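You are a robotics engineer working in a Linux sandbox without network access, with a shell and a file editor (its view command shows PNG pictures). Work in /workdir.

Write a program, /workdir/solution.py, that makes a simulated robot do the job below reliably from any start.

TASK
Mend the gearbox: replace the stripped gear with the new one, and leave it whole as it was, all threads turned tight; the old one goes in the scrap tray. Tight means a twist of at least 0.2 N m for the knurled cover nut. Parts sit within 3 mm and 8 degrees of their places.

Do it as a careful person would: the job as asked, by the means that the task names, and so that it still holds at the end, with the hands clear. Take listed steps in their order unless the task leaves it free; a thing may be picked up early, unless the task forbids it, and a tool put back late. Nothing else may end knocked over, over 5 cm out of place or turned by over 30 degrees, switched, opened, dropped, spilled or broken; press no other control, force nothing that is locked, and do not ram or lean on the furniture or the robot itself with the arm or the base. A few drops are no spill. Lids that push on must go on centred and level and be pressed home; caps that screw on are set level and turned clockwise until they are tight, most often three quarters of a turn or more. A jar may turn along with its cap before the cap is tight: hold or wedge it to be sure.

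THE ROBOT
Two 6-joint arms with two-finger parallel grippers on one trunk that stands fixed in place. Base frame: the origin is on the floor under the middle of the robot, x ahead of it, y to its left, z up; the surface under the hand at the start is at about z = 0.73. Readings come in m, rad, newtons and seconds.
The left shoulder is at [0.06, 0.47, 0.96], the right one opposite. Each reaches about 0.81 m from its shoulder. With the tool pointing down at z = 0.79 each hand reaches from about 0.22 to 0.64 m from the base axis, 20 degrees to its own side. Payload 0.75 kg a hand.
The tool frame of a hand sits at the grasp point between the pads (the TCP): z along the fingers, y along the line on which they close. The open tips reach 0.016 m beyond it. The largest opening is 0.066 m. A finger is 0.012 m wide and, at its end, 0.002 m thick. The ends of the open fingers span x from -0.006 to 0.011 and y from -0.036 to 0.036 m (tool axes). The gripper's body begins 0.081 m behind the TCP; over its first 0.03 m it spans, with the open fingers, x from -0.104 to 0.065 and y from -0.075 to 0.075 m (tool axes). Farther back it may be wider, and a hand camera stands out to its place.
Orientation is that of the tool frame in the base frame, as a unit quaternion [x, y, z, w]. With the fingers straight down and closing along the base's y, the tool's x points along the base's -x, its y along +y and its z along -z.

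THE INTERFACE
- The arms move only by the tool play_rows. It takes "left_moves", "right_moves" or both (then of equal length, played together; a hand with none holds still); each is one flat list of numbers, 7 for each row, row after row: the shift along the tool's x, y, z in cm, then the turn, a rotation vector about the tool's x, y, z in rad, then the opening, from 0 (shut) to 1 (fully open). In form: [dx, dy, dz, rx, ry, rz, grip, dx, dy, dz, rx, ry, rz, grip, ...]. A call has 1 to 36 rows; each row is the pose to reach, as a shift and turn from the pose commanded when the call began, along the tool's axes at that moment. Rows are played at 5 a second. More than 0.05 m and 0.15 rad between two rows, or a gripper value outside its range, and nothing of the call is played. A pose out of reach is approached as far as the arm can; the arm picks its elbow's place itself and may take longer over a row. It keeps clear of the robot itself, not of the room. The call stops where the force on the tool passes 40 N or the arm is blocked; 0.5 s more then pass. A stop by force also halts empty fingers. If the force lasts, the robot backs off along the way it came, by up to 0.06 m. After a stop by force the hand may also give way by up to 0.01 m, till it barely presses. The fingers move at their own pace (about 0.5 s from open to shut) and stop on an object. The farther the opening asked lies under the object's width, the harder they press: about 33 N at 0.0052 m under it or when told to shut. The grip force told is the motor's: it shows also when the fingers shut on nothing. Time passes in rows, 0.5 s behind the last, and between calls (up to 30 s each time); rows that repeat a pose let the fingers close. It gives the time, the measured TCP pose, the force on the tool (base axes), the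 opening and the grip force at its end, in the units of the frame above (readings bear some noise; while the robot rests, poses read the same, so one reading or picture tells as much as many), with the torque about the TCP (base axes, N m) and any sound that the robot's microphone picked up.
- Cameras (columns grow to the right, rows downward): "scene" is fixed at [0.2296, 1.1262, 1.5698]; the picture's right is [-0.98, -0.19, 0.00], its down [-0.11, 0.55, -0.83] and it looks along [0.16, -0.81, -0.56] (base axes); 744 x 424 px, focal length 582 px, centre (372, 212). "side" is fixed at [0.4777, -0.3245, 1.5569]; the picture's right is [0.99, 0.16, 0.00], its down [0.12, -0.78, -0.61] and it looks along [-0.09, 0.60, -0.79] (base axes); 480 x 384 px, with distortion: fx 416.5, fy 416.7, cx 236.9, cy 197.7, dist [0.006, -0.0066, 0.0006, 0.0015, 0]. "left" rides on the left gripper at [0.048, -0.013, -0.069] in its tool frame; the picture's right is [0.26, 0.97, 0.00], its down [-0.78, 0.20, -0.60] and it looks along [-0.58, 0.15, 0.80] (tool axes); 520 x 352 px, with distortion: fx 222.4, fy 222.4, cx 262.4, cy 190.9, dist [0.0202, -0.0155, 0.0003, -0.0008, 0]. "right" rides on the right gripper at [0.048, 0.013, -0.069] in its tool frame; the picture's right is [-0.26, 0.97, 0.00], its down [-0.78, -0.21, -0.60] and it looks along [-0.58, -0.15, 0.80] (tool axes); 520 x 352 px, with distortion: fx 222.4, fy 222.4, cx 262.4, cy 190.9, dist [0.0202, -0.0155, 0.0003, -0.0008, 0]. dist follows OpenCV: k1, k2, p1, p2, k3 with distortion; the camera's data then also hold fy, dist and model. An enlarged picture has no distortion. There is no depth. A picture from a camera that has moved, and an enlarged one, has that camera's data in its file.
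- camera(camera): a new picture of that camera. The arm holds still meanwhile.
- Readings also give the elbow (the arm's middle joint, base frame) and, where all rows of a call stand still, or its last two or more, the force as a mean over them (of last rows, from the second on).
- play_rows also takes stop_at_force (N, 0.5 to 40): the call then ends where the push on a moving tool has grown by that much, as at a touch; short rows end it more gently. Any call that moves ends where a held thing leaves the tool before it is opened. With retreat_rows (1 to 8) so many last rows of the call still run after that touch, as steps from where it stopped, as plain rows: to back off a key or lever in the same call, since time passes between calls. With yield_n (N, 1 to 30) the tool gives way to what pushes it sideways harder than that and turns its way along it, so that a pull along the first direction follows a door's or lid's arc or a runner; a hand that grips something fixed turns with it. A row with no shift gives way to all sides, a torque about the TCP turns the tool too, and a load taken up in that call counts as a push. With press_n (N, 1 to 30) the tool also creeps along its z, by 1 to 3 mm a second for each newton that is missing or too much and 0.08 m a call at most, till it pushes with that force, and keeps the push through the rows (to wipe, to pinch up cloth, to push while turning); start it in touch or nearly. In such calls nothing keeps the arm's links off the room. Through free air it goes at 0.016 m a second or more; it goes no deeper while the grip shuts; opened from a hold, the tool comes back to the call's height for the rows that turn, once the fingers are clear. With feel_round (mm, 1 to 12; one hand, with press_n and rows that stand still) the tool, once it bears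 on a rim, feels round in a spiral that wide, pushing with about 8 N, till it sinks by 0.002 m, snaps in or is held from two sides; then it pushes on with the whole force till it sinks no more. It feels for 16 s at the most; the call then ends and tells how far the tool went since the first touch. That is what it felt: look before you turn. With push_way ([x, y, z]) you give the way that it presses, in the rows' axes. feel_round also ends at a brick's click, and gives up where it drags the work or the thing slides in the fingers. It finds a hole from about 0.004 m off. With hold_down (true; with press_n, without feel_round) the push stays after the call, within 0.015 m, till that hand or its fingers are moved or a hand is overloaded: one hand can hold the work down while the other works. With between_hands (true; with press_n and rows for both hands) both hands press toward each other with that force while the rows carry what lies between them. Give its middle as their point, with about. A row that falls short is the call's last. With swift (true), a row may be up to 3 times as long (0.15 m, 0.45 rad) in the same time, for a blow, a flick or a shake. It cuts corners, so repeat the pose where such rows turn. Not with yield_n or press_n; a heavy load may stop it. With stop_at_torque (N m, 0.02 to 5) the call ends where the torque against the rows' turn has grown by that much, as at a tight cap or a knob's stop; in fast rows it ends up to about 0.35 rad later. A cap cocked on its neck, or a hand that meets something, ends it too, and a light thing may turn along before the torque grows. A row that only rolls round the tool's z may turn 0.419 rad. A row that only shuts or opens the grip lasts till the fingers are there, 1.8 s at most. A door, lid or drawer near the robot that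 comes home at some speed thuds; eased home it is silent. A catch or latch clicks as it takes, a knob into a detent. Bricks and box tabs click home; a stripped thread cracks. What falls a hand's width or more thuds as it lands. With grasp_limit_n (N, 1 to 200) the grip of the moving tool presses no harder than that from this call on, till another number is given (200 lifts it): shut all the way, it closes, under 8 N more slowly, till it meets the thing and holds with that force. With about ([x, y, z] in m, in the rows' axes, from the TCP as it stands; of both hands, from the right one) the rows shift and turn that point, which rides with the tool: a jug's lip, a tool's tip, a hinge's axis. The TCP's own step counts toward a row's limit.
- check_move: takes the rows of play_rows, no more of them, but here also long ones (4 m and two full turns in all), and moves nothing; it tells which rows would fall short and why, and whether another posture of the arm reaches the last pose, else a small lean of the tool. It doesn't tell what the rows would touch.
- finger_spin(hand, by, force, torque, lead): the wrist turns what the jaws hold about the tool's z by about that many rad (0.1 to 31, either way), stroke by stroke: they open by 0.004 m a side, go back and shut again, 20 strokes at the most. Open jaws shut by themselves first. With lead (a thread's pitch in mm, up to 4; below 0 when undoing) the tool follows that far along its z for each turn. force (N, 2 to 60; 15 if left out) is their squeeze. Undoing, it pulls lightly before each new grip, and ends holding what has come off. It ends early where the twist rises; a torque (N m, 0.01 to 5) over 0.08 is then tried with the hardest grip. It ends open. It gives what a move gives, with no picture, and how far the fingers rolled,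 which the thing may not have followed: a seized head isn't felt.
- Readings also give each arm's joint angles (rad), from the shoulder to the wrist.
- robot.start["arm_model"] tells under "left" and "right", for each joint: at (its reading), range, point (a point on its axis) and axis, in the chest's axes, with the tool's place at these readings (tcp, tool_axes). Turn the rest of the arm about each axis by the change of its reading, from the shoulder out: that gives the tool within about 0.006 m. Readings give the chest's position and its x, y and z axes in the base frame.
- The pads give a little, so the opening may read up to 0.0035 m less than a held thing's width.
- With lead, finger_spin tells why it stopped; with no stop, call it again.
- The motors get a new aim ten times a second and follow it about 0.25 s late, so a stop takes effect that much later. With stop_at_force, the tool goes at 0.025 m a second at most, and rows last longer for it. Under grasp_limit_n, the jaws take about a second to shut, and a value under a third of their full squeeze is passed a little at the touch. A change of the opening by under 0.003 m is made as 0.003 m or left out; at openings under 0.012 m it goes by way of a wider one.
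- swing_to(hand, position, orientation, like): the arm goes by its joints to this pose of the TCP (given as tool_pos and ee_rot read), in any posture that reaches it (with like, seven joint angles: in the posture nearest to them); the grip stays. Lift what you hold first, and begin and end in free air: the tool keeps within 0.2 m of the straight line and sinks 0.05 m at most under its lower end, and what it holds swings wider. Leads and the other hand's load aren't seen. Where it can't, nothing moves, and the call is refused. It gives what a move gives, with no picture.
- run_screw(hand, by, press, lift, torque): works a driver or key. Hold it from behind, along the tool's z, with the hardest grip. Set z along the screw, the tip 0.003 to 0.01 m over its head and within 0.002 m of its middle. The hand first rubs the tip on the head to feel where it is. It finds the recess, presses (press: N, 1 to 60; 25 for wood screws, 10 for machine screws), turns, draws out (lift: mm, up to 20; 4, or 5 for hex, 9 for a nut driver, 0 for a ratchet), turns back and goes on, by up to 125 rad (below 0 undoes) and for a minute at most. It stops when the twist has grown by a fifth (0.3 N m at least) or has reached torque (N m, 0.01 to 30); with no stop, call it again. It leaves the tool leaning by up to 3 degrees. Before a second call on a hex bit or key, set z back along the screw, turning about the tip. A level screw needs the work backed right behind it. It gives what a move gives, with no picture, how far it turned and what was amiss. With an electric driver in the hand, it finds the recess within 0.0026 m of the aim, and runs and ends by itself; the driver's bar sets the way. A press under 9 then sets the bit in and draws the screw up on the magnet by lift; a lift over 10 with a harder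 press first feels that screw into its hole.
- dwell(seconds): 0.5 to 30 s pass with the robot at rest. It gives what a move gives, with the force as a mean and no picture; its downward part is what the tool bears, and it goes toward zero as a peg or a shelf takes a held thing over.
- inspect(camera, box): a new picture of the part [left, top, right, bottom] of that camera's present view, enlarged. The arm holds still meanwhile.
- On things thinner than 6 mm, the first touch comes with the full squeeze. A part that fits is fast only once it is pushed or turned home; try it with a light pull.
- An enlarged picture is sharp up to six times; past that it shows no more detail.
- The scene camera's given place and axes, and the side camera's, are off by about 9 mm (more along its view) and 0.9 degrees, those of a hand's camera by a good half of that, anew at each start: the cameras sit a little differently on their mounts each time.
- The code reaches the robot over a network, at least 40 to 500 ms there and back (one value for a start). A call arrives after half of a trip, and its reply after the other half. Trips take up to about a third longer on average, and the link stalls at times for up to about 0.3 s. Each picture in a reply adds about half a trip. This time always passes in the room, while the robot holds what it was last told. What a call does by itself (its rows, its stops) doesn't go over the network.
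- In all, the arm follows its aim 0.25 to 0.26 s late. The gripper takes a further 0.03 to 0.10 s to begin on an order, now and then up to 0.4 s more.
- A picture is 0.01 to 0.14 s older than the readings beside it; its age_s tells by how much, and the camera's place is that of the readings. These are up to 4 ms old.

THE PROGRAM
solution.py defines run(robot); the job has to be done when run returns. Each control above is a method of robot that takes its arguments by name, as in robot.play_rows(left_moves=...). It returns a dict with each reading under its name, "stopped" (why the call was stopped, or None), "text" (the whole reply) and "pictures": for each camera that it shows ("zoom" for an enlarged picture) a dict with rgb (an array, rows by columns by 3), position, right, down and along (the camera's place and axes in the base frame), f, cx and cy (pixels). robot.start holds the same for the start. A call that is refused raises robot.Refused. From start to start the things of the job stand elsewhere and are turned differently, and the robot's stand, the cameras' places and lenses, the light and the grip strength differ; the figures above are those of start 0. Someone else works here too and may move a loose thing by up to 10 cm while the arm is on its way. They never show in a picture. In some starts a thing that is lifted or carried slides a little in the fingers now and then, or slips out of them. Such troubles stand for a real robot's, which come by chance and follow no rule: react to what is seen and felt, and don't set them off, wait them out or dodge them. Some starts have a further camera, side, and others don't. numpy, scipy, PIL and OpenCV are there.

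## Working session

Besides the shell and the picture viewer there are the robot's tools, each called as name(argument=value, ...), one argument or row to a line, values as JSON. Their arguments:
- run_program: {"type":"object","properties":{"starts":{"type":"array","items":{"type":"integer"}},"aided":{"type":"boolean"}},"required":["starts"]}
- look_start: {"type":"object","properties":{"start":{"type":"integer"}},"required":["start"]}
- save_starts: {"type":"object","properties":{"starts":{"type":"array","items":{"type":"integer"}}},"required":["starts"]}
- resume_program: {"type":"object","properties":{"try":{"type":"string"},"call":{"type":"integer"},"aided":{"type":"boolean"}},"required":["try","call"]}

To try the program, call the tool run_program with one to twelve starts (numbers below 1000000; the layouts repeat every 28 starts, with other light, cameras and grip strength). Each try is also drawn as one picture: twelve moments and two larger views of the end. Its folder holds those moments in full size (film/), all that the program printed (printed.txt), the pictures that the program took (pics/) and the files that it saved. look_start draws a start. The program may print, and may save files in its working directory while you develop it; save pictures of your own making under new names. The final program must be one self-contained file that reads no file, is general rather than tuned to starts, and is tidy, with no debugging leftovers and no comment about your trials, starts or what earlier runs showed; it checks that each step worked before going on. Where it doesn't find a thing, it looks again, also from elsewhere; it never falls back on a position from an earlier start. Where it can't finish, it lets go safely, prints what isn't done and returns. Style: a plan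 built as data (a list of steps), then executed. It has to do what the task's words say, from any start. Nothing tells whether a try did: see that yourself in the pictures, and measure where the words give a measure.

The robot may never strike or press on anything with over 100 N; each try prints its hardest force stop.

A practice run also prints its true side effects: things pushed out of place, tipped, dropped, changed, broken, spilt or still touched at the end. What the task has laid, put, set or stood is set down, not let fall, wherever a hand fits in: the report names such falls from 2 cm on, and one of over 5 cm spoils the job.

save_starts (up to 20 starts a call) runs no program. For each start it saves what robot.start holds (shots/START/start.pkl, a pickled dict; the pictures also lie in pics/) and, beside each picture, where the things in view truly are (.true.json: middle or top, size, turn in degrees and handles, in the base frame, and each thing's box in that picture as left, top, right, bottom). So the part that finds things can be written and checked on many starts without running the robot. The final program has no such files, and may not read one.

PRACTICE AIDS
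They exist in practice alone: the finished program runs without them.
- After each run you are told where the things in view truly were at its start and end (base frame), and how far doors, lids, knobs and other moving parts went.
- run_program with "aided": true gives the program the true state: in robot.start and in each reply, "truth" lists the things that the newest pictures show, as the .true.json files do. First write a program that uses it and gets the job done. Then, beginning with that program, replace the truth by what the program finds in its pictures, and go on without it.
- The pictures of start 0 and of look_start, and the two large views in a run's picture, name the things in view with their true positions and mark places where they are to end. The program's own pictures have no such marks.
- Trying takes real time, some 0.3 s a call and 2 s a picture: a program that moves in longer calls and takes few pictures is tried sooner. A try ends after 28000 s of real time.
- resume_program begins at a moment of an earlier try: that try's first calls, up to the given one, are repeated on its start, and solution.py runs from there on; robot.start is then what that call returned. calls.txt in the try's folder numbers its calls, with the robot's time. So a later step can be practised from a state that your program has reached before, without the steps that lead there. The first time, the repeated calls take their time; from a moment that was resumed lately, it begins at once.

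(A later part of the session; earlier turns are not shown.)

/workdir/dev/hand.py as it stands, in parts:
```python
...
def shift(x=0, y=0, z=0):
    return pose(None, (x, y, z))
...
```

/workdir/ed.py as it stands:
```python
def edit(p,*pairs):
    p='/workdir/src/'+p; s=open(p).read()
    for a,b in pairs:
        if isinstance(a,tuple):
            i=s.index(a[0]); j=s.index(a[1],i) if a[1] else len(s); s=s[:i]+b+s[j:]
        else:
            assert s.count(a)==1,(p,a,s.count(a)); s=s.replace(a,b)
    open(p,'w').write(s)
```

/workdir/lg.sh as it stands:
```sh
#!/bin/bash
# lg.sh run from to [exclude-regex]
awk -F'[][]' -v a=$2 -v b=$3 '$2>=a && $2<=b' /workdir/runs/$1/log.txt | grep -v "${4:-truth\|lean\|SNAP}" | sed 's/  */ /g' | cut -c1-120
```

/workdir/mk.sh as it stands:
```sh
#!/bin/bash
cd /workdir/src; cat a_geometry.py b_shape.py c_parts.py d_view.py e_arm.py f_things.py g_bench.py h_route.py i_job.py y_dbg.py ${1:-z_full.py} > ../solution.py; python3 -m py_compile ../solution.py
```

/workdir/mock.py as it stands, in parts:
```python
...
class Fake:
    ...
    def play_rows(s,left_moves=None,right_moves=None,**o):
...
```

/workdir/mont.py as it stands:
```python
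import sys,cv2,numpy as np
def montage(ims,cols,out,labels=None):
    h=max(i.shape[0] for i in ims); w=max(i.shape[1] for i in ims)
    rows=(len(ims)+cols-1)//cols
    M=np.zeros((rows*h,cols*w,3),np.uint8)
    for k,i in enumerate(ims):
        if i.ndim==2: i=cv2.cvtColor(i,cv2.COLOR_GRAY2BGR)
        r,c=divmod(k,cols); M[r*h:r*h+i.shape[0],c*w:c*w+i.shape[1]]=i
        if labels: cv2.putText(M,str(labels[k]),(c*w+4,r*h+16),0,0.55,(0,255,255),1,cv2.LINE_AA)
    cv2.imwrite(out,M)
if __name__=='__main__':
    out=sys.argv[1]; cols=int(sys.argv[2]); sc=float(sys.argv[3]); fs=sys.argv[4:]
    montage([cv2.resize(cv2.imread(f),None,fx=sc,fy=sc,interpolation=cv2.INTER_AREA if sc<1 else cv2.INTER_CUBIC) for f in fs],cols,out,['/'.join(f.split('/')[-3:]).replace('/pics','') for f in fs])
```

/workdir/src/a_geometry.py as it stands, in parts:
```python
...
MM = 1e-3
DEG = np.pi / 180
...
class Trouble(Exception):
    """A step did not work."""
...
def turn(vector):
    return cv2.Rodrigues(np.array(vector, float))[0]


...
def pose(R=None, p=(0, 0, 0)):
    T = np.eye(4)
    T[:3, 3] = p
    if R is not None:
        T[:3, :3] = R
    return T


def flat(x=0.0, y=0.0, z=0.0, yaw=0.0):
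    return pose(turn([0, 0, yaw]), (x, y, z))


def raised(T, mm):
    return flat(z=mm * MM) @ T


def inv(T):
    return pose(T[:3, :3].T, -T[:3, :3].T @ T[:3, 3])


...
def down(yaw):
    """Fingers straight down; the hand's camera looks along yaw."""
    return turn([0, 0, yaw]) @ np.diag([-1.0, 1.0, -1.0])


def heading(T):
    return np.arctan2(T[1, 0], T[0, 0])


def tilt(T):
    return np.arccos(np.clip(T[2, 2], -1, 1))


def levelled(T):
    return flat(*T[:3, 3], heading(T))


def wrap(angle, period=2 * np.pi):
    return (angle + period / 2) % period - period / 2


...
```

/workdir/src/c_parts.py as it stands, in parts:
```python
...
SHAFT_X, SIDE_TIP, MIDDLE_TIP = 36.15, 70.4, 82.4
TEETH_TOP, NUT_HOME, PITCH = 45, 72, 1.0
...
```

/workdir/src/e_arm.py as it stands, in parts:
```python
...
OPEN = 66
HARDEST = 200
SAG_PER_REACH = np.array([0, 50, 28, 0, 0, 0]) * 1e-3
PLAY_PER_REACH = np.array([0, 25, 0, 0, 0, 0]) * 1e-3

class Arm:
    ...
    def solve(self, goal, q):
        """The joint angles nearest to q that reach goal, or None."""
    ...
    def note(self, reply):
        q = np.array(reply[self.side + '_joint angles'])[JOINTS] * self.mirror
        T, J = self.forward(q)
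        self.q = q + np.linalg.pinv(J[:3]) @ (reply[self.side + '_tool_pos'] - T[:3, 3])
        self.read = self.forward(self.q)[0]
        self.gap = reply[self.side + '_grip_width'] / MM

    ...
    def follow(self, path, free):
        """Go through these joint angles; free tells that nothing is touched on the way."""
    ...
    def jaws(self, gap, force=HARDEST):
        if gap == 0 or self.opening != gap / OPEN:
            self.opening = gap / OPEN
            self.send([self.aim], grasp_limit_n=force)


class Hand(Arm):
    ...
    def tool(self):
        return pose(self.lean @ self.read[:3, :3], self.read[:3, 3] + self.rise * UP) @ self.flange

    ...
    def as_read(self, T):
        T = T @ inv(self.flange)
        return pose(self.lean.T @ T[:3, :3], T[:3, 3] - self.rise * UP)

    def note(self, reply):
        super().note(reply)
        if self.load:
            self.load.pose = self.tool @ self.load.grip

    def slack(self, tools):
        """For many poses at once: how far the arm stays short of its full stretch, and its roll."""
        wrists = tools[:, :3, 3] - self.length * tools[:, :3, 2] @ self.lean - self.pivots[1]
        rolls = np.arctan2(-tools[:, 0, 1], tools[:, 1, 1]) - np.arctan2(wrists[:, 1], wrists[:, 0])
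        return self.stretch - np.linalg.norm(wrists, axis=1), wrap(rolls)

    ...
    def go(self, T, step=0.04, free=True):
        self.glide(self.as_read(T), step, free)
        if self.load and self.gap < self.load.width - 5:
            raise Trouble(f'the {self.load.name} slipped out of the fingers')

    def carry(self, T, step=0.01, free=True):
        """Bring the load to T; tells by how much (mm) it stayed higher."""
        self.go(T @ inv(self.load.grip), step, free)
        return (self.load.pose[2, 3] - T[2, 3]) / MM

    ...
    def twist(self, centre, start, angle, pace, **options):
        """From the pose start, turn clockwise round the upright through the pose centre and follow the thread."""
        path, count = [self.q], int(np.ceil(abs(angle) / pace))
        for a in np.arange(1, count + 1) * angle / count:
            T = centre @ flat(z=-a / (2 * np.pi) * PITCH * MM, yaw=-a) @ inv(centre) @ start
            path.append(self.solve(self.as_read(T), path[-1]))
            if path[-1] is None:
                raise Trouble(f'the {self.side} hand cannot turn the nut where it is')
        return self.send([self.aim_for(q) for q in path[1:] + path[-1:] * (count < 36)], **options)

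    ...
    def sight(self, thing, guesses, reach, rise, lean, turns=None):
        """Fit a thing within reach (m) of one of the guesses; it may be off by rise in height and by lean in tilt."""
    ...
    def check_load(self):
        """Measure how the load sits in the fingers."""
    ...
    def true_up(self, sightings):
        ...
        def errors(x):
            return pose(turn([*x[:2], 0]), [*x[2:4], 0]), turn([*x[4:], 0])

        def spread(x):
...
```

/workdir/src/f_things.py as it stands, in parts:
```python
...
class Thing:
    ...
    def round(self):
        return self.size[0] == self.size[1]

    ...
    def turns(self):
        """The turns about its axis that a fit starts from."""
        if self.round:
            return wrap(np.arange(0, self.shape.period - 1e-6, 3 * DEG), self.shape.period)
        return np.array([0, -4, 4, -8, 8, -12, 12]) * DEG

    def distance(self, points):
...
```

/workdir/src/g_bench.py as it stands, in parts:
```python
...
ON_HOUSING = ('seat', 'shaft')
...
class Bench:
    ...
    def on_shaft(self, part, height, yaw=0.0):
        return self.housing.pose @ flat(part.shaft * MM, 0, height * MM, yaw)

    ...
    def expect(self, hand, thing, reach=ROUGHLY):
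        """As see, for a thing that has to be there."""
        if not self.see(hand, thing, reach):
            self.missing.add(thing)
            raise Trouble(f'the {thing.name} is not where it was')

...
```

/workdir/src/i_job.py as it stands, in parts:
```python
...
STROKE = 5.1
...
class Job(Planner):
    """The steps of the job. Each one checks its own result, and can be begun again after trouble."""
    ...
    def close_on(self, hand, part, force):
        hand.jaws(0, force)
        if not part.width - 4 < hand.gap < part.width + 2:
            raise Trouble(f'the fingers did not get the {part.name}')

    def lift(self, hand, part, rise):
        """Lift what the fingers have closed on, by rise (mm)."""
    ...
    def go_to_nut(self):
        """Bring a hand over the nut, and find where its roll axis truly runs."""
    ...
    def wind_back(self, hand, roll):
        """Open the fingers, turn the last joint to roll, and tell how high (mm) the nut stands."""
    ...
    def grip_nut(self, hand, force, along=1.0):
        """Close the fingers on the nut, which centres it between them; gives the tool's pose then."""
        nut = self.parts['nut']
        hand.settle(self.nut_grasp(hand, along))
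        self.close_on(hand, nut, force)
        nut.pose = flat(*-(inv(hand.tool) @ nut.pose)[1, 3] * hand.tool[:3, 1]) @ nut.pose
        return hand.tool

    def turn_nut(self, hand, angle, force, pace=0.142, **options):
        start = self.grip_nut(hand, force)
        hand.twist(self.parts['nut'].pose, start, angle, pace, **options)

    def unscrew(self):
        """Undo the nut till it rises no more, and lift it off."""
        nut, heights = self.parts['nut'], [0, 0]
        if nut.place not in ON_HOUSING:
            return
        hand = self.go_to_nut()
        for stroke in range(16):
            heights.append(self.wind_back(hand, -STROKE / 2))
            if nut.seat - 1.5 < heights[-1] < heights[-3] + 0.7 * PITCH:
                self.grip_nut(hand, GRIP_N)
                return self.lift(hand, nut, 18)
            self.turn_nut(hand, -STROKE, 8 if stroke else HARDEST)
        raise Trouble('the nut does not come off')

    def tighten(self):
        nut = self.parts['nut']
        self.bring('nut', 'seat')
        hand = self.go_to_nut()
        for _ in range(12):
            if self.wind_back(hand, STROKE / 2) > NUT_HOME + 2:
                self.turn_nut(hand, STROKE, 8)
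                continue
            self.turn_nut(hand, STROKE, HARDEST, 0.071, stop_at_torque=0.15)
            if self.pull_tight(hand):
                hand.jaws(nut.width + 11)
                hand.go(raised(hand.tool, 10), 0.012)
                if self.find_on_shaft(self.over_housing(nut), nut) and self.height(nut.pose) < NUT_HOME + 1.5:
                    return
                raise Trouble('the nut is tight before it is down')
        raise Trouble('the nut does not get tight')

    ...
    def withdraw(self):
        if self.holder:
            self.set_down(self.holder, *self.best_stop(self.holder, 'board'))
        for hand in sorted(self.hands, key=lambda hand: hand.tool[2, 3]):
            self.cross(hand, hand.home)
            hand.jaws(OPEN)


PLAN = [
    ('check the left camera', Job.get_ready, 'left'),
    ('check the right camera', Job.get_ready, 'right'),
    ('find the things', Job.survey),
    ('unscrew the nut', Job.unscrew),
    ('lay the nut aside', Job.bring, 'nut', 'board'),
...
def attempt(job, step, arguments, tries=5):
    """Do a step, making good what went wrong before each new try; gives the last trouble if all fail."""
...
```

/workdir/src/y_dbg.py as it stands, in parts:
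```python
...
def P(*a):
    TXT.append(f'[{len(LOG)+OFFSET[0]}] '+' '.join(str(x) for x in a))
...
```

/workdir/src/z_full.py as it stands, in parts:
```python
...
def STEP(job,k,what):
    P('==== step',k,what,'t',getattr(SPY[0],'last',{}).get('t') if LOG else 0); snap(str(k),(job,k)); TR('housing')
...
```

```bash
cd /workdir; ./lg.sh 017_start0 226 370 | cut -c1-80 | grep -v "GRASP\|STOP"; grep -A12 "PRINT Trouble: the output" runs/017_start0/log.txt | grep "output gear"; cat runs/017_start0/printed.txt | cut -c1-200 | head -5
```

```text
[226] fit stripped gear q=0.77 [430.5 -10.1 745.7] yaw -141.6 tilt 0.4
[226] ==== step 8 fit the new gear t None
[230] fit new gear q=0.88 [398.3 105.4 741.5] yaw 1.1 tilt 0.7
[234] fit new gear q=0.85 [398.6 106.7 742. ] yaw 1.3 tilt 0.1
[239] closed 13.3 at [ 2.4 0. 36.7] tiltxy [0.1 0.1]
[240] carry z 10.0 err [ 0.7 -0.4 -0.4] tilt 0.2 gap 13.3
[241] carry z 20.0 err [ 0.7 -1.4 -0.3] tilt 0.1 gap 13.3
[242] fit new gear q=0.83 [399.1 106.1 761.7] yaw 1.4 tilt 0.2
[242] grip [ 1.7 0.1 36.7] tiltxy [-0.1 0. ]
[245] fit housing q=0.86 [387. 245.3 742. ] yaw -119.3 tilt 0.5
[246] fit motor pinion q=0.83 [404.1 275.9 779.1] yaw -119.2 tilt 0.2
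[247] carry z 94.4 err [0.2 0.6 0. ] tilt 0.2 gap 13.3
[248] fit new gear q=0.82 [386.6 245. 836.3] yaw -111.9 tilt 0.2
[248] grip [ 1.5 0.1 36.8] tiltxy [ 0. -0.1]
[249] fit housing q=0.83 [385. 243.3 741.5] yaw -119.1 tilt 0.2
[250] carry z 90.4 err [0. 0.1 0.8] tilt 0.2 gap 13.3
[251] carry z 87.4 err [-0.6 0.6 -0.8] tilt 0.2 gap 13.3
[252] carry z 84.4 err [-0.7 -0.5 0.4] tilt 0.1 gap 13.3
[253] carry z 90.4 err [-0.7 0. -0.7] tilt 0.0 gap 13.3
[254] carry z 87.4 err [-0.7 0.2 -0.7] tilt 0.2 gap 13.3
[255] carry z 84.4 err [ 0.4 -0.1 -0.1] tilt 0.0 gap 13.3
[256] carry z 79.9 err [ 0.5 -0.3 0.2] tilt 0.2 gap 13.3
[257] carry z 76.9 err [-0.1 0.8 0.3] tilt 0.0 gap 13.3
[258] carry z 70.4 err [-0.1 0.1 0.5] tilt 0.0 gap 13.3
[259] carry z 47.5 err [0.4 0. 0.1] tilt 0.1 gap 13.3
[260] carry z 42.5 err [ 0.6 -0.1 1.3] tilt 0.1 gap 13.3
[261] carry z 39.5 err [0.2 0.1 1.4] tilt 0.1 gap 13.3
[262] carry z 34.5 err [0.1 0.1 1.5] tilt 0.3 gap 13.0
[267] fit housing q=0.83 [386. 243.3 742.6] yaw -119.0 tilt 0.1
[268] fit new gear q=0.75 [386. 243. 778.9] yaw -104.9 tilt 0.2
[268] ==== step 9 fit the output gear t None
[272] fit output gear q=0.18 [385.9 379.8 740. ] yaw -61.8 tilt 0.3
[272] PRINT Trouble: the output gear is not where it was
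[275] fit wide q=0.00 [0. 0. 0.] yaw 0.0 tilt 0.0
[276] fit output gear q=0.33 [634.3 207.3 741.3] yaw 4.5 tilt 1.3
[277] fit output gear q=0.91 [409.7 350.6 739. ] yaw 0.4 tilt 0.3
[280] fit output gear q=0.91 [407.3 361.8 744.2] yaw 1.1 tilt 0.8
[286] fit output gear q=0.87 [406.1 361.6 742.1] yaw 1.2 tilt 0.2
[292] closed 12.6 at [ 2.5 -0.4 36.4] tiltxy [ 0.1 -0.1]
[293] carry z 10.0 err [-0.2 -0. -0.7] tilt 0.0 gap 12.6
[294] carry z 20.0 err [ 0.4 0.5 -0.5] tilt 0.2 gap 12.6
[295] fit output gear q=0.92 [406.4 362.2 761.8] yaw 0.9 tilt 1.5
[295] grip [ 2.8 -0.4 36. ] tiltxy [-0.1 1.4]
[298] fit housing q=0.81 [385. 242.4 741.4] yaw -119.2 tilt 1.0
[299] fit new gear q=0.82 [387.2 243.2 778.9] yaw -135.1 tilt 0.0
[300] carry z 87.4 err [-0.2 -1.6 0. ] tilt 0.2 gap 12.6
[301] fit output gear q=0.89 [369.4 210.3 829.3] yaw 57.2 tilt 0.3
[301] grip [ 2.7 -0.4 36.1] tiltxy [-0. 1.3]
[302] fit housing q=0.79 [387.1 242.4 742. ] yaw -119.1 tilt 0.1
[303] carry z 78.4 err [ 0.6 0.3 -0.4] tilt 0.0 gap 12.6
[304] carry z 75.4 err [ 0.1 -0.5 0.3] tilt 0.2 gap 12.6
[305] carry z 72.4 err [-1.1 1. -0. ] tilt 0.2 gap 12.6
[306] carry z 78.4 err [ 0.4 -0.4 -1. ] tilt 0.1 gap 12.6
[307] carry z 75.4 err [ 0.1 0.4 -0.6] tilt 0.1 gap 12.6
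[308] carry z 72.4 err [-0.1 -0.2 1.1] tilt 0.0 gap 12.6
[309] carry z 67.9 err [ 0.4 -0.6 1.3] tilt 0.0 gap 12.6
[310] carry z 64.9 err [ 0.5 -0.7 0.8] tilt 0.2 gap 12.6
[311] carry z 58.4 err [0.2 0.5 0.5] tilt 0.1 gap 12.6
[312] carry z 47.5 err [ 0.6 -0.2 1.1] tilt 0.2 gap 12.6
[313] carry z 42.5 err [0.1 0.4 1.1] tilt 0.2 gap 12.6
[314] carry z 39.5 err [0.2 0.5 0.3] tilt 0.1 gap 12.6
[315] carry z 34.5 err [1. 0. 2.5] tilt 0.3 gap 12.6
[320] fit housing q=0.79 [386.9 242.3 741.6] yaw -119.1 tilt 0.0
[321] fit output gear q=0.80 [369.3 210.8 778.6] yaw 57.4 tilt 0.4
[321] ==== step 10 fit the cover t None
[325] fit cover q=0.79 [544.2 345. 743. ] yaw -93.3 tilt 0.9
[329] fit cover q=0.79 [544.6 344.9 742.1] yaw -93.2 tilt 0.0
[336] closed 37.1 at [ 1.8 -1. 17.6] tiltxy [0.2 0.3]
[337] carry z 10.0 err [-0.8 0.9 -1.5] tilt 0.3 gap 37.1
[338] carry z 20.0 err [ 1. -0.3 -2. ] tilt 0.1 gap 37.1
[339] fit cover q=0.89 [546.9 344.6 760.1] yaw -92.9 tilt 1.3
[339] grip [ 1.9 0.2 17.5] tiltxy [ 0.2 -0.9]
[342] fit housing q=0.77 [387.1 242.7 741.2] yaw -119.1 tilt 1.2
[343] carry z 94.4 err [0. 0.3 0. ] tilt 0.1 gap 37.1
[344] fit cover q=0.72 [385. 243.7 836.3] yaw -119.2 tilt 0.2
[344] grip [ 1.9 0.3 17.7] tiltxy [ 0.3 -0.7]
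[345] fit housing q=0.80 [385.6 243.1 742.1] yaw -119.0 tilt 0.1
[346] carry z 90.4 err [-0.8 -0.6 0.5] tilt 0.2 gap 37.1
[347] carry z 87.4 err [ 0.3 0.9 -0.6] tilt 0.0 gap 37.1
[348] carry z 84.4 err [-0.4 0.4 0.9] tilt 0.3 gap 37.1
[349] carry z 90.4 err [ 0.7 0.6 -0.3] tilt 0.0 gap 37.1
[350] carry z 87.4 err [-1.3 0.7 0.9] tilt 0.1 gap 37.1
[351] carry z 84.4 err [-0.7 0.2 -0.7] tilt 0.3 gap 37.1
[352] carry z 90.4 err [ 1.2 -1.1 1. ] tilt 0.3 gap 37.1
[353] carry z 87.4 err [-0.3 -0.1 0.2] tilt 0.0 gap 37.1
[354] carry z 84.4 err [-1.1 0.7 0.6] tilt 0.1 gap 37.1
[355] carry z 90.4 err [-0.9 0.6 -1.1] tilt 0.2 gap 37.1
[356] carry z 87.4 err [-0.4 0. -0. ] tilt 0.2 gap 37.1
[357] carry z 84.4 err [ 0.9 -0.6 -0.2] tilt 0.2 gap 37.1
[358] carry z 79.9 err [ 0.1 -0.1 0.6] tilt 0.1 gap 37.1
[359] carry z 76.9 err [-0.3 0.3 1.1] tilt 0.1 gap 37.1
[360] carry z 72.9 err [-0.4 0.5 0.4] tilt 0.0 gap 37.1
[361] carry z 70.4 err [ 0.8 -0.5 -0.9] tilt 0.1 gap 37.1
[362] carry z 67.9 err [ 0.2 0.1 -0.9] tilt 0.2 gap 37.1
[363] carry z 64.9 err [ 0.3 -0.2 -0.7] tilt 0.1 gap 37.1
[364] carry z 61.5 err [ 0.9 -0.5 2.2] tilt 0.3 gap 37.1
[369] fit housing q=0.76 [385.9 243.2 741.9] yaw -119.0 tilt 0.3
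[370] fit cover q=0.74 [386.5 242.6 805.7] yaw -119.1 tilt 0.6
[370] ==== step 11 fit the nut t None
[272] PRINT Trouble: the output gear is not where it was
[272]    truth output gear [0.406, 0.362, 0.755] -64.0 0 [0.742, 0.768]
[276]   fit output gear q=0.33 [634.3 207.3 741.3] yaw 4.5 tilt 1.3
[277]   fit output gear q=0.91 [409.7 350.6 739. ] yaw 0.4 tilt 0.3
[25] Trouble: the scrap tray is not where it was
[272] Trouble: the output gear is not where it was
[429] Trouble: the left hand cannot reach [0.385 0.245 0.851]
[430] Trouble: the left hand cannot reach [0.347 0.436 0.872]
[430] Trouble: the left hand cannot reach [0.347 0.436 0.872]
```

```bash
cd /workdir; r=runs/017_start0; ./lg.sh 017_start0 186 197 | tail -4; python3 mont.py v/a.png 2 0.9 $r/fit_386_housing.jpg $r/fit_388_nut.jpg $r/fit_389_housing.jpg $r/fit_398_housing.jpg
```

```text
[191] carry z -6.0 err [0.6 0.2 5.5] tilt 0.3 gap 13.7
[196] fit output gear q=0.94 [368.5 414.9 742.5] yaw -63.2 tilt 0.8
[196] ==== step 7 put the stripped gear in the scrap tray t None
[196] GRASP stripped gear left [388. 242. 815.5] yaw 150.8 tilt 10.0
```

View /workdir/v/a.png

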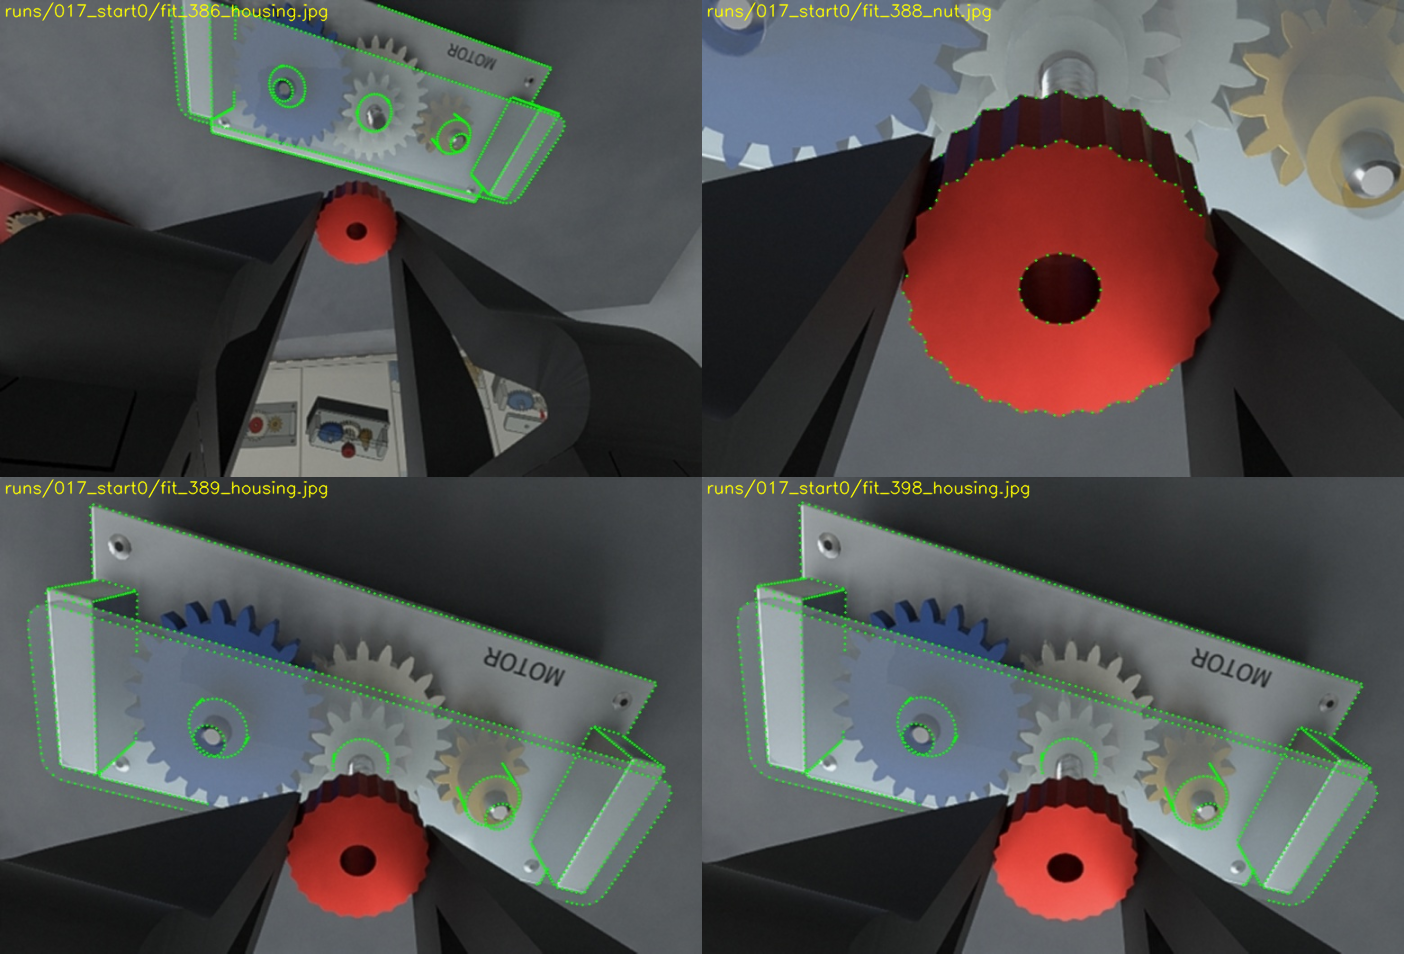

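```bash
cd /workdir; python3 - <<'E'
from ed import edit
edit('f_things.py',("""        return np.array([0, -4, 4, -8, 8, -12, 12]) * DEG
""","""        return wrap(np.arange(0, 180, 6) * DEG, np.pi) if self.silhouette else np.array([0, -4, 4, -8, 8, -12, 12]) * DEG
"""))
edit('e_arm.py',("turn([*x[4:], 0])\n","turn([*x[4:], 0]) @ self.lean\n"),
("""            T = centre @ flat(z=-a / (2 * np.pi) * PITCH * MM, yaw=-a) @ inv(centre) @ start
""","""            T = centre @ flat(z=-(a / (2 * np.pi) * PITCH + BEAR) * MM, yaw=-a) @ inv(centre) @ start
"""),("HARDEST = 200\n","HARDEST = 200\nBEAR = 2.5\n"))
edit('i_job.py',(("    def unscrew(self):","    def tighten(self):"),'''    def comes_loose(self, hand):
        """Pull lightly at the nut in the fingers; tells whether it rises clear of the thread."""
        nut, start = self.parts['nut'], hand.tool
        hand.go(raised(start, 5), 0.004, free=False)
        self.expect(hand, self.housing, 4 * MM)
        T = hand.sight(nut, [raised(nut.pose, rise) for rise in (1, 3, 5)], 4 * MM, 1.5 * MM, 0.05)
        P('pull', (hand.tool - start)[2, 3] / MM, T is not None and self.height(T))
        if T is not None and self.height(T) > nut.seat + 1.5:
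            nut.pose = T
            return True
        hand.go(start, 0.004, free=False)
        return False

    def unscrew(self):
        """Undo the nut, and lift it off without letting go of it once it is loose."""
        nut = self.parts['nut']
        if nut.place not in ON_HOUSING:
            return
        hand = self.go_to_nut()
        for stroke in range(16):
            height = self.wind_back(hand, -STROKE / 2)
            self.turn_nut(hand, -STROKE, 8 if stroke else HARDEST)
            if height > nut.seat - 1.8 and self.comes_loose(hand):
                self.close_on(hand, nut, HARDEST)
                return self.lift(hand, nut, 12)
        raise Trouble('the nut does not come off')

'''))
E
cat > src/x6.py <<'E'
exec(open('/workdir/src/z_full.py').read().split('def work')[0])
def tru(job):
    t=SPY[0].truth['gearbox housing']; return f"H {t['centre']} {t['yaw']} {t.get('tilt')} {t['foot_top_z']}"
_wb=Job.wind_back
def wb(j,h,r):
    x=_wb(j,h,r); P('  ',tru(j)); return x
Job.wind_back=wb
def work(robot):
    job=Job(robot); rng=np.random.default_rng(int(robot.start['left_tool_pos'][0]*1e5))
    for k in range(4):
        what,step,*a=PLAN[k]; STEP(job,k,what)
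        if k==3:
            nut=job.parts['nut']; hand=job.go_to_nut(); job.wind_back(hand,0); s=job.grip_nut(hand,HARDEST,3)
            for dz in (3,6,9):
                hand.go(raised(s,dz),.004,free=False); F=np.array(robot.last[hand.side+'_force']); z=(hand.tool-s)[2,3]/MM
                T=hand.sight(job.housing,[job.housing.pose],3*MM,2*MM,.03); P('WEIGH',dz,round(z,1),F,tru(job))
            hand.go(s,.004,free=False); hand.jaws(37); hand.go(raised(hand.tool,10))
        if attempt(job,step,a,2): return
    STEP(job,4,'trials'); hand=job.holder; part=hand.load; tip=MIDDLE_TIP
    hand.go(pose(down(heading(job.housing.pose)+np.pi/2*(1 if abs(hand.slack(np.array([pose(down(heading(job.housing.pose)+np.pi/2),hand.tool[:3,3])]))[1][0])<np.pi/2 else -1)),raised(hand.tool,3)[:3,3]))
    yaw=heading(inv(job.housing.pose)@part.pose)
    for trial in range(18):
        method='ABC'[trial%3]; r=(0,1.5,2.5)[trial//3%3]; a=rng.uniform(0,2*np.pi); shift=flat(r*np.cos(a)*MM,r*np.sin(a)*MM)
        hand.carry(job.on_shaft(part,tip+10,yaw)); hand.check_load(); job.expect(hand,job.housing,2*MM); P('  ',tru(job))
        if np.pi-tilt(part.grip)>14*DEG: P('tilted'); break
        way=job.housing.pose[:3,3]-hand.pivots[1]; Rr=turn([0,0,-np.arctan2(way[1],way[0])])
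        off=lambda:np.round(Rr@(part.pose-job.on_shaft(part,tip))[:3,3]/MM,1)
        for h in (tip+5,tip+1.5): hand.carry(shift@job.on_shaft(part,h,yaw))
        o0=off()
        if method=='A':
            hand.carry(shift@job.on_shaft(part,tip-2.5,yaw),.005,free=False)
        elif method=='B':
            path=[hand.q]
            for t in np.arange(1,33)/32:
                rad=3*MM*min(1,t/.75,(1-t)/.12); b=t*3*2*np.pi
                T=flat(rad*np.cos(b),rad*np.sin(b))@shift@job.on_shaft(part,tip+1.5-4.5*min(1,t*6),yaw)
                path.append(hand.solve(hand.as_read(T@inv(part.grip)),path[-1]))
            hand.follow(path[1:],False)
        else:
            o=robot.play_rows(**{hand.side+'_moves':[0,0,0,0,0,0,0.]*3},press_n=3,feel_round=4); hand.note(o); hand.aim=hand.read
            P('FEEL',[l for l in o['text'].split('\n') if not l.startswith(('left','right','chest'))],o[hand.side+'_force'])
            hand.variance[:,0,0]+=8e-3**2
        P('TRIAL',method,r,o0,off(),robot.last[hand.side+'_force'])
        hand.carry(levelled(raised(part.pose,tip+5-job.height(part.pose))),.006,free=False)
    job.withdraw()
E
./mk.sh x6.py
```

```text
(no output)
```

run_program(
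  starts=[0,16,3,13,26,19],
  aided=true,
)

```text
start 0: the program ran to its end; ended at 446 s after 178 calls; force stops 0; side effects: kd nut is still touched; picture: runs/018_start0/film.png
truly, at the start (base frame, m): gearbox housing middle [0.387, 0.246, 0.783], turned -117.0 degrees; gear cover middle [0.387, 0.246, 0.81], turned -117.0 degrees; motor pinion middle [0.403, 0.278, 0.792], turned -117.0 degrees; new gear middle [0.4, 0.11, 0.755], turned -79.0 degrees; output gear middle [0.371, 0.214, 0.792], turned -117.0 degrees; knurled cover nut middle [0.387, 0.246, 0.821], turned -117.0 degrees; stripped gear middle [0.387, 0.246, 0.792], turned -117.0 degrees; scrap top [0.433, -0.005, 0.746], turned 132.0 degrees; scrap tray middle [0.433, -0.005, 0.753], turned 132.0 degrees; grey project board middle [0.439, 0.17, 0.736], turned -93.0 degrees; servo horn pack middle [0.47, 0.62, 0.738], turned -12.0 degrees
truly, at the end (base frame, m): gearbox housing middle [0.388, 0.259, 0.783], turned -116.0 degrees; gear cover middle [0.388, 0.259, 0.81], turned -116.0 degrees; motor pinion middle [0.404, 0.291, 0.792], turned -116.0 degrees; new gear middle [0.4, 0.11, 0.755], turned -79.0 degrees; output gear middle [0.373, 0.226, 0.792], turned -116.0 degrees; knurled cover nut middle [0.391, 0.258, 0.839], turned -101.0 degrees; stripped gear middle [0.389, 0.259, 0.792], turned -116.0 degrees; scrap top [0.433, -0.005, 0.746], turned 132.0 degrees; grey project board middle [0.44, 0.17, 0.736], turned -93.0 degrees; scrap tray middle [0.433, -0.005, 0.753], turned 132.0 degrees; gearbox leaflet middle [0.749, 0.215, 0.863], turned -95.0 degrees; servo horn pack middle [0.47, 0.62, 0.738], turned -12.0 degrees
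truly, parts that move: brown mailer right inner wall turns from 90 (shut) to 0 (open) degrees: 0 at the start, 0 to 0 on the way, 0 at the end
[178] Traceback (most recent call last):
  File "solution.py", line 1556, in run
    try: work(spy)
         ~~~~^^^

start 16: the program ran to its end; ended at 422 s after 217 calls; force stops 0; side effects: kd nut is still touched; picture: runs/018_start16/film.png
truly, at the start (base frame, m): gearbox housing middle [0.357, -0.054, 0.783], turned -139.0 degrees; gear cover middle [0.357, -0.054, 0.81], turned -139.0 degrees; motor pinion middle [0.385, -0.031, 0.792], turned -139.0 degrees; new gear middle [0.438, -0.209, 0.755], turned 12.0 degrees; output gear middle [0.33, -0.077, 0.792], turned -139.0 degrees; knurled cover nut middle [0.357, -0.054, 0.821], turned -139.0 degrees; stripped gear middle [0.357, -0.054, 0.792], turned -139.0 degrees; scrap top [0.411, -0.317, 0.746], turned -91.0 degrees; grey project board middle [0.406, -0.067, 0.736], turned -91.0 degrees; scrap tray middle [0.411, -0.317, 0.753], turned -91.0 degrees; gearbox leaflet middle [0.721, 0.047, 0.863], turned -100.0 degrees
truly, at the end (base frame, m): gearbox housing middle [0.354, -0.057, 0.783], turned -140.0 degrees; gear cover middle [0.354, -0.058, 0.81], turned -140.0 degrees; motor pinion middle [0.381, -0.034, 0.792], turned -139.0 degrees; new gear middle [0.438, -0.208, 0.755], turned 12.0 degrees; output gear middle [0.327, -0.081, 0.792], turned -139.0 degrees; knurled cover nut middle [0.355, -0.058, 0.842], turned -64.0 degrees; stripped gear middle [0.354, -0.058, 0.792], turned -139.0 degrees; scrap top [0.411, -0.317, 0.746], turned -91.0 degrees; grey project board middle [0.406, -0.067, 0.736], turned -91.0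 degrees; scrap tray middle [0.411, -0.317, 0.753], turned -91.0 degrees; servo horn pack middle [0.42, 0.47, 0.738], turned -12.0 degrees; brown mailer right inner wall middle [0.347, 0.566, 0.731], turned to 0.0 degrees (shut 90.0, open 0.0); gearbox leaflet middle [0.721, 0.047, 0.863], turned -100.0 degrees; brown mailer right outer wall middle [0.347, 0.635, 0.731], turned to -0.0 degrees (shut 90.0, open 0.0); boxed gyro board middle [0.5, 0.535, 0.738], turned -96.0 degrees; brown mailer right back ear middle [0.433, 0.645, 0.731], turned to 0.0 degrees (shut 90.0, open 0.0)
truly, parts that move: brown mailer right inner wall turns from 90 (shut) to 0 (open) degrees: 0 at the start, 0 to 0 on the way, 0 at the end; brown mailer right outer wall turns from 90 (shut) to 0 (open) degrees: -0 at the start, -0 to -0 on the way, -0 at the end; brown mailer right back ear turns from 90 (shut) to 0 (open) degrees: 0 at the start, 0 to 0 on the way, 0 at the end
[217] Traceback (most recent call last):
  File "solution.py", line 1556, in run
    try: work(spy)
         ~~~~^^^

start 3: the program ran to its end; ended at 613 s after 289 calls; force stops 0; side effects: kd nut is still touched; picture: runs/018_start3/film.png
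truly, at the start (base frame, m): gearbox housing middle [0.436, 0.083, 0.783], turned -89.0 degrees; gear cover middle [0.436, 0.083, 0.81], turned -89.0 degrees; motor pinion middle [0.435, 0.119, 0.792], turned -89.0 degrees; new gear middle [0.518, -0.037, 0.755], turned 143.0 degrees; output gear middle [0.437, 0.048, 0.792], turned -89.0 degrees; knurled cover nut middle [0.436, 0.083, 0.821], turned -89.0 degrees; stripped gear middle [0.436, 0.083, 0.792], turned -89.0 degrees; scrap top [0.59, -0.142, 0.746], turned 148.0 degrees; grey project board middle [0.45, 0.026, 0.736], turned -41.0 degrees; scrap tray middle [0.59, -0.142, 0.753], turned 148.0 degrees; boxed gyro board middle [0.152, 0.484, 0.738], turned -51.0 degrees; gearbox leaflet middle [0.749, 0.211, 0.863], turned -46.0 degrees
truly, at the end (base frame, m): gearbox housing middle [0.419, 0.083, 0.783], turned -102.0 degrees; gear cover middle [0.419, 0.083, 0.81], turned -102.0 degrees; motor pinion middle [0.426, 0.118, 0.792], turned -102.0 degrees; new gear middle [0.518, -0.037, 0.755], turned 143.0 degrees; output gear middle [0.412, 0.048, 0.792], turned -102.0 degrees; knurled cover nut middle [0.229, 0.159, 0.751], turned -146.0 degrees; stripped gear middle [0.419, 0.083, 0.792], turned -102.0 degrees; scrap top [0.59, -0.142, 0.746], turned 148.0 degrees; grey project board middle [0.45, 0.025, 0.736], turned -41.0 degrees; boxed gyro board middle [0.152, 0.484, 0.738], turned -51.0 degrees
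[289] ^^^^^^^^^^^^^^^
  File "solution.py", line 633, in go
    self.glide(self.as_read(T), step, free)
    ~~~~~~~~

start 13: the program ran to its end; ended at 500 s after 235 calls; force stops 0; side effects: kd nut is still touched; picture: runs/018_start13/film.png
truly, at the start (base frame, m): gearbox housing middle [0.477, 0.078, 0.783], turned -135.0 degrees; gear cover middle [0.477, 0.078, 0.81], turned -135.0 degrees; motor pinion middle [0.502, 0.104, 0.792], turned -135.0 degrees; new gear middle [0.49, -0.046, 0.755], turned 99.0 degrees; output gear middle [0.452, 0.053, 0.792], turned -135.0 degrees; knurled cover nut middle [0.477, 0.078, 0.821], turned -135.0 degrees; stripped gear middle [0.477, 0.078, 0.792], turned -135.0 degrees; scrap top [0.46, -0.164, 0.746], turned -89.0 degrees; scrap tray middle [0.46, -0.164, 0.753], turned -89.0 degrees; grey project board middle [0.446, 0.086, 0.736], turned -89.0 degrees
truly, at the end (base frame, m): gearbox housing middle [0.473, 0.083, 0.783], turned -136.0 degrees; gear cover middle [0.473, 0.083, 0.81], turned -136.0 degrees; motor pinion middle [0.499, 0.108, 0.792], turned -136.0 degrees; new gear middle [0.49, -0.046, 0.755], turned 99.0 degrees; output gear middle [0.448, 0.058, 0.792], turned -136.0 degrees; knurled cover nut middle [0.478, 0.081, 0.847], turned -119.0 degrees; stripped gear middle [0.474, 0.083, 0.792], turned -136.0 degrees; scrap top [0.46, -0.164, 0.746], turned -89.0 degrees; grey project board middle [0.446, 0.086, 0.736], turned -89.0 degrees; gearbox leaflet middle [0.729, 0.036, 0.863], turned -89.0 degrees; scrap tray middle [0.46, -0.164, 0.753], turned -89.0 degrees
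truly, parts that move: brown mailer right inner wall turns from 90 (shut) to 0 (open) degrees: 0 at the start, 0 to 0 on the way, 0 at the end; brown mailer right wall top turns from 90 (shut) to 0 (open) degrees: 0 at the start, 0 to 0 on the way, 0 at the end
[235] .carry(shift@job.on_shaft(part,h,yaw))
                              ~~~~~~~~~~^^^^^^^^^^^^^^^^^^^^^^^^^^^^^^^

start 26: the program ran to its end; ended at 674 s after 307 calls; force stops 0; side effects: none; picture: runs/018_start26/film.png
truly, at the start (base frame, m): gearbox housing middle [0.391, 0.01, 0.783], turned -104.0 degrees; gear cover middle [0.391, 0.01, 0.81], turned -104.0 degrees; motor pinion middle [0.4, 0.045, 0.792], turned -104.0 degrees; new gear middle [0.49, -0.116, 0.755], turned 103.0 degrees; output gear middle [0.383, -0.025, 0.792], turned -104.0 degrees; knurled cover nut middle [0.391, 0.01, 0.821], turned -104.0 degrees; stripped gear middle [0.391, 0.01, 0.792], turned -104.0 degrees; scrap top [0.531, -0.003, 0.746], turned 48.0 degrees; grey project board middle [0.48, 0.007, 0.736], turned -87.0 degrees; scrap tray middle [0.531, -0.003, 0.753], turned 48.0 degrees
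truly, at the end (base frame, m): gearbox housing middle [0.385, 0.014, 0.783], turned -106.0 degrees; gear cover middle [0.385, 0.014, 0.81], turned -106.0 degrees; motor pinion middle [0.394, 0.048, 0.792], turned -106.0 degrees; new gear middle [0.491, -0.116, 0.755], turned 103.0 degrees; output gear middle [0.375, -0.02, 0.792], turned -106.0 degrees; knurled cover nut middle [0.435, 0.258, 0.749], turned -60.0 degrees; stripped gear middle [0.385, 0.014, 0.792], turned -106.0 degrees; scrap top [0.531, -0.003, 0.746], turned 48.0 degrees; servo horn pack middle [0.52, 0.52, 0.738], turned -12.0 degrees; brown mailer right inner wall middle [0.447, 0.616, 0.731], turned to 0.0 degrees (shut 90.0, open 0.0); brown mailer right wall top middle [0.447, 0.65, 0.731], turned to 0.0 degrees (shut 90.0, open 0.0); brown mailer right front ear middle [0.36, 0.695, 0.731], turned to -0.0 degrees (shut 90.0, open 0.0); brown mailer right outer wall middle [0.447, 0.685, 0.731], turned to -0.0 degrees (shut 90.0, open 0.0)
truly, parts that move: brown mailer right inner wall turns from 90 (shut) to 0 (open) degrees: 0 at the start, 0 to 0 on the way, 0 at the end; brown mailer right wall top turns from 90 (shut) to 0 (open) degrees: 0 at the start, 0 to 0 on the way, 0 at the end; brown mailer right front ear turns from 90 (shut) to 0 (open) degrees: -0 at the start, -0 to -0 on the way, -0 at the end; brown mailer right outer wall turns from 90 (shut) to 0 (open) degrees: -0 at the start, -0 to -0 on the way, -0 at the end

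start 19: the program ran to its end; ended at 621 s after 268 calls; force stops 0; side effects: kd nut is still touched; picture: runs/018_start19/film.png
truly, at the start (base frame, m): gearbox housing middle [0.377, 0.237, 0.783], turned -111.0 degrees; gear cover middle [0.377, 0.237, 0.81], turned -111.0 degrees; motor pinion middle [0.39, 0.271, 0.792], turned -111.0 degrees; new gear middle [0.39, 0.032, 0.755], turned 110.0 degrees; output gear middle [0.364, 0.204, 0.792], turned -111.0 degrees; knurled cover nut middle [0.377, 0.237, 0.821], turned -111.0 degrees; stripped gear middle [0.377, 0.237, 0.792], turned -111.0 degrees; scrap top [0.362, -0.1, 0.746], turned -88.0 degrees; scrap tray middle [0.362, -0.1, 0.753], turned -88.0 degrees; grey project board middle [0.342, 0.149, 0.736], turned -88.0 degrees; servo horn pack middle [0.37, 0.62, 0.738], turned -12.0 degrees; gearbox leaflet middle [0.669, 0.175, 0.863], turned -89.0 degrees
truly, at the end (base frame, m): gearbox housing middle [0.369, 0.25, 0.783], turned -111.0 degrees; gear cover middle [0.369, 0.25, 0.81], turned -111.0 degrees; motor pinion middle [0.382, 0.283, 0.792], turned -110.0 degrees; new gear middle [0.39, 0.032, 0.755], turned 110.0 degrees; output gear middle [0.356, 0.216, 0.792], turned -111.0 degrees; knurled cover nut middle [0.221, 0.408, 0.799], turned 1.0 degrees; stripped gear middle [0.369, 0.25, 0.792], turned -111.0 degrees; scrap top [0.362, -0.101, 0.746], turned -88.0 degrees; servo horn pack middle [0.37, 0.62, 0.738], turned -12.0 degrees; grey project board middle [0.342, 0.149, 0.736], turned -88.0 degrees; brown mailer right inner wall middle [0.297, 0.716, 0.731], turned to 0.0 degrees (shut 90.0, open 0.0); brown mailer right wall top middle [0.297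, 0.75, 0.731], turned to 0.0 degrees (shut 90.0, open 0.0); boxed gyro board middle [0.45, 0.685, 0.738], turned -96.0 degrees; brown mailer right outer wall middle [0.297, 0.785, 0.731], turned to -0.0 degrees (shut 90.0, open 0.0); brown mailer right front ear middle [0.21, 0.795, 0.731], turned to -0.0 degrees (shut 90.0, open 0.0); red plug middle [0.484, -0.56, 0.735], turned 90.0 degrees
truly, parts that move: brown mailer right inner wall turns from 90 (shut) to 0 (open) degrees: 0 at the start, 0 to 0 on the way, 0 at the end; brown mailer right wall top turns from 90 (shut) to 0 (open) degrees: 0 at the start, 0 to 0 on the way, 0 at the end; brown mailer right outer wall turns from 90 (shut) to 0 (open) degrees: -0 at the start, -0 to -0 on the way, -0 at the end; brown mailer right front ear turns from 90 (shut) to 0 (open) degrees: -0 at the start, -0 to -0 on the way, -0 at the end; brown mailer right back ear turns from 90 (shut) to 0 (open) degrees: 0 at the start, 0 to 0 on the way, 0 at the end
[268] ~~~^^^^^^^^^^^^
  File "solution.py", line 633, in go
    self.glide(self.as_read(T), step, free)
    ~~~~~~~~
```

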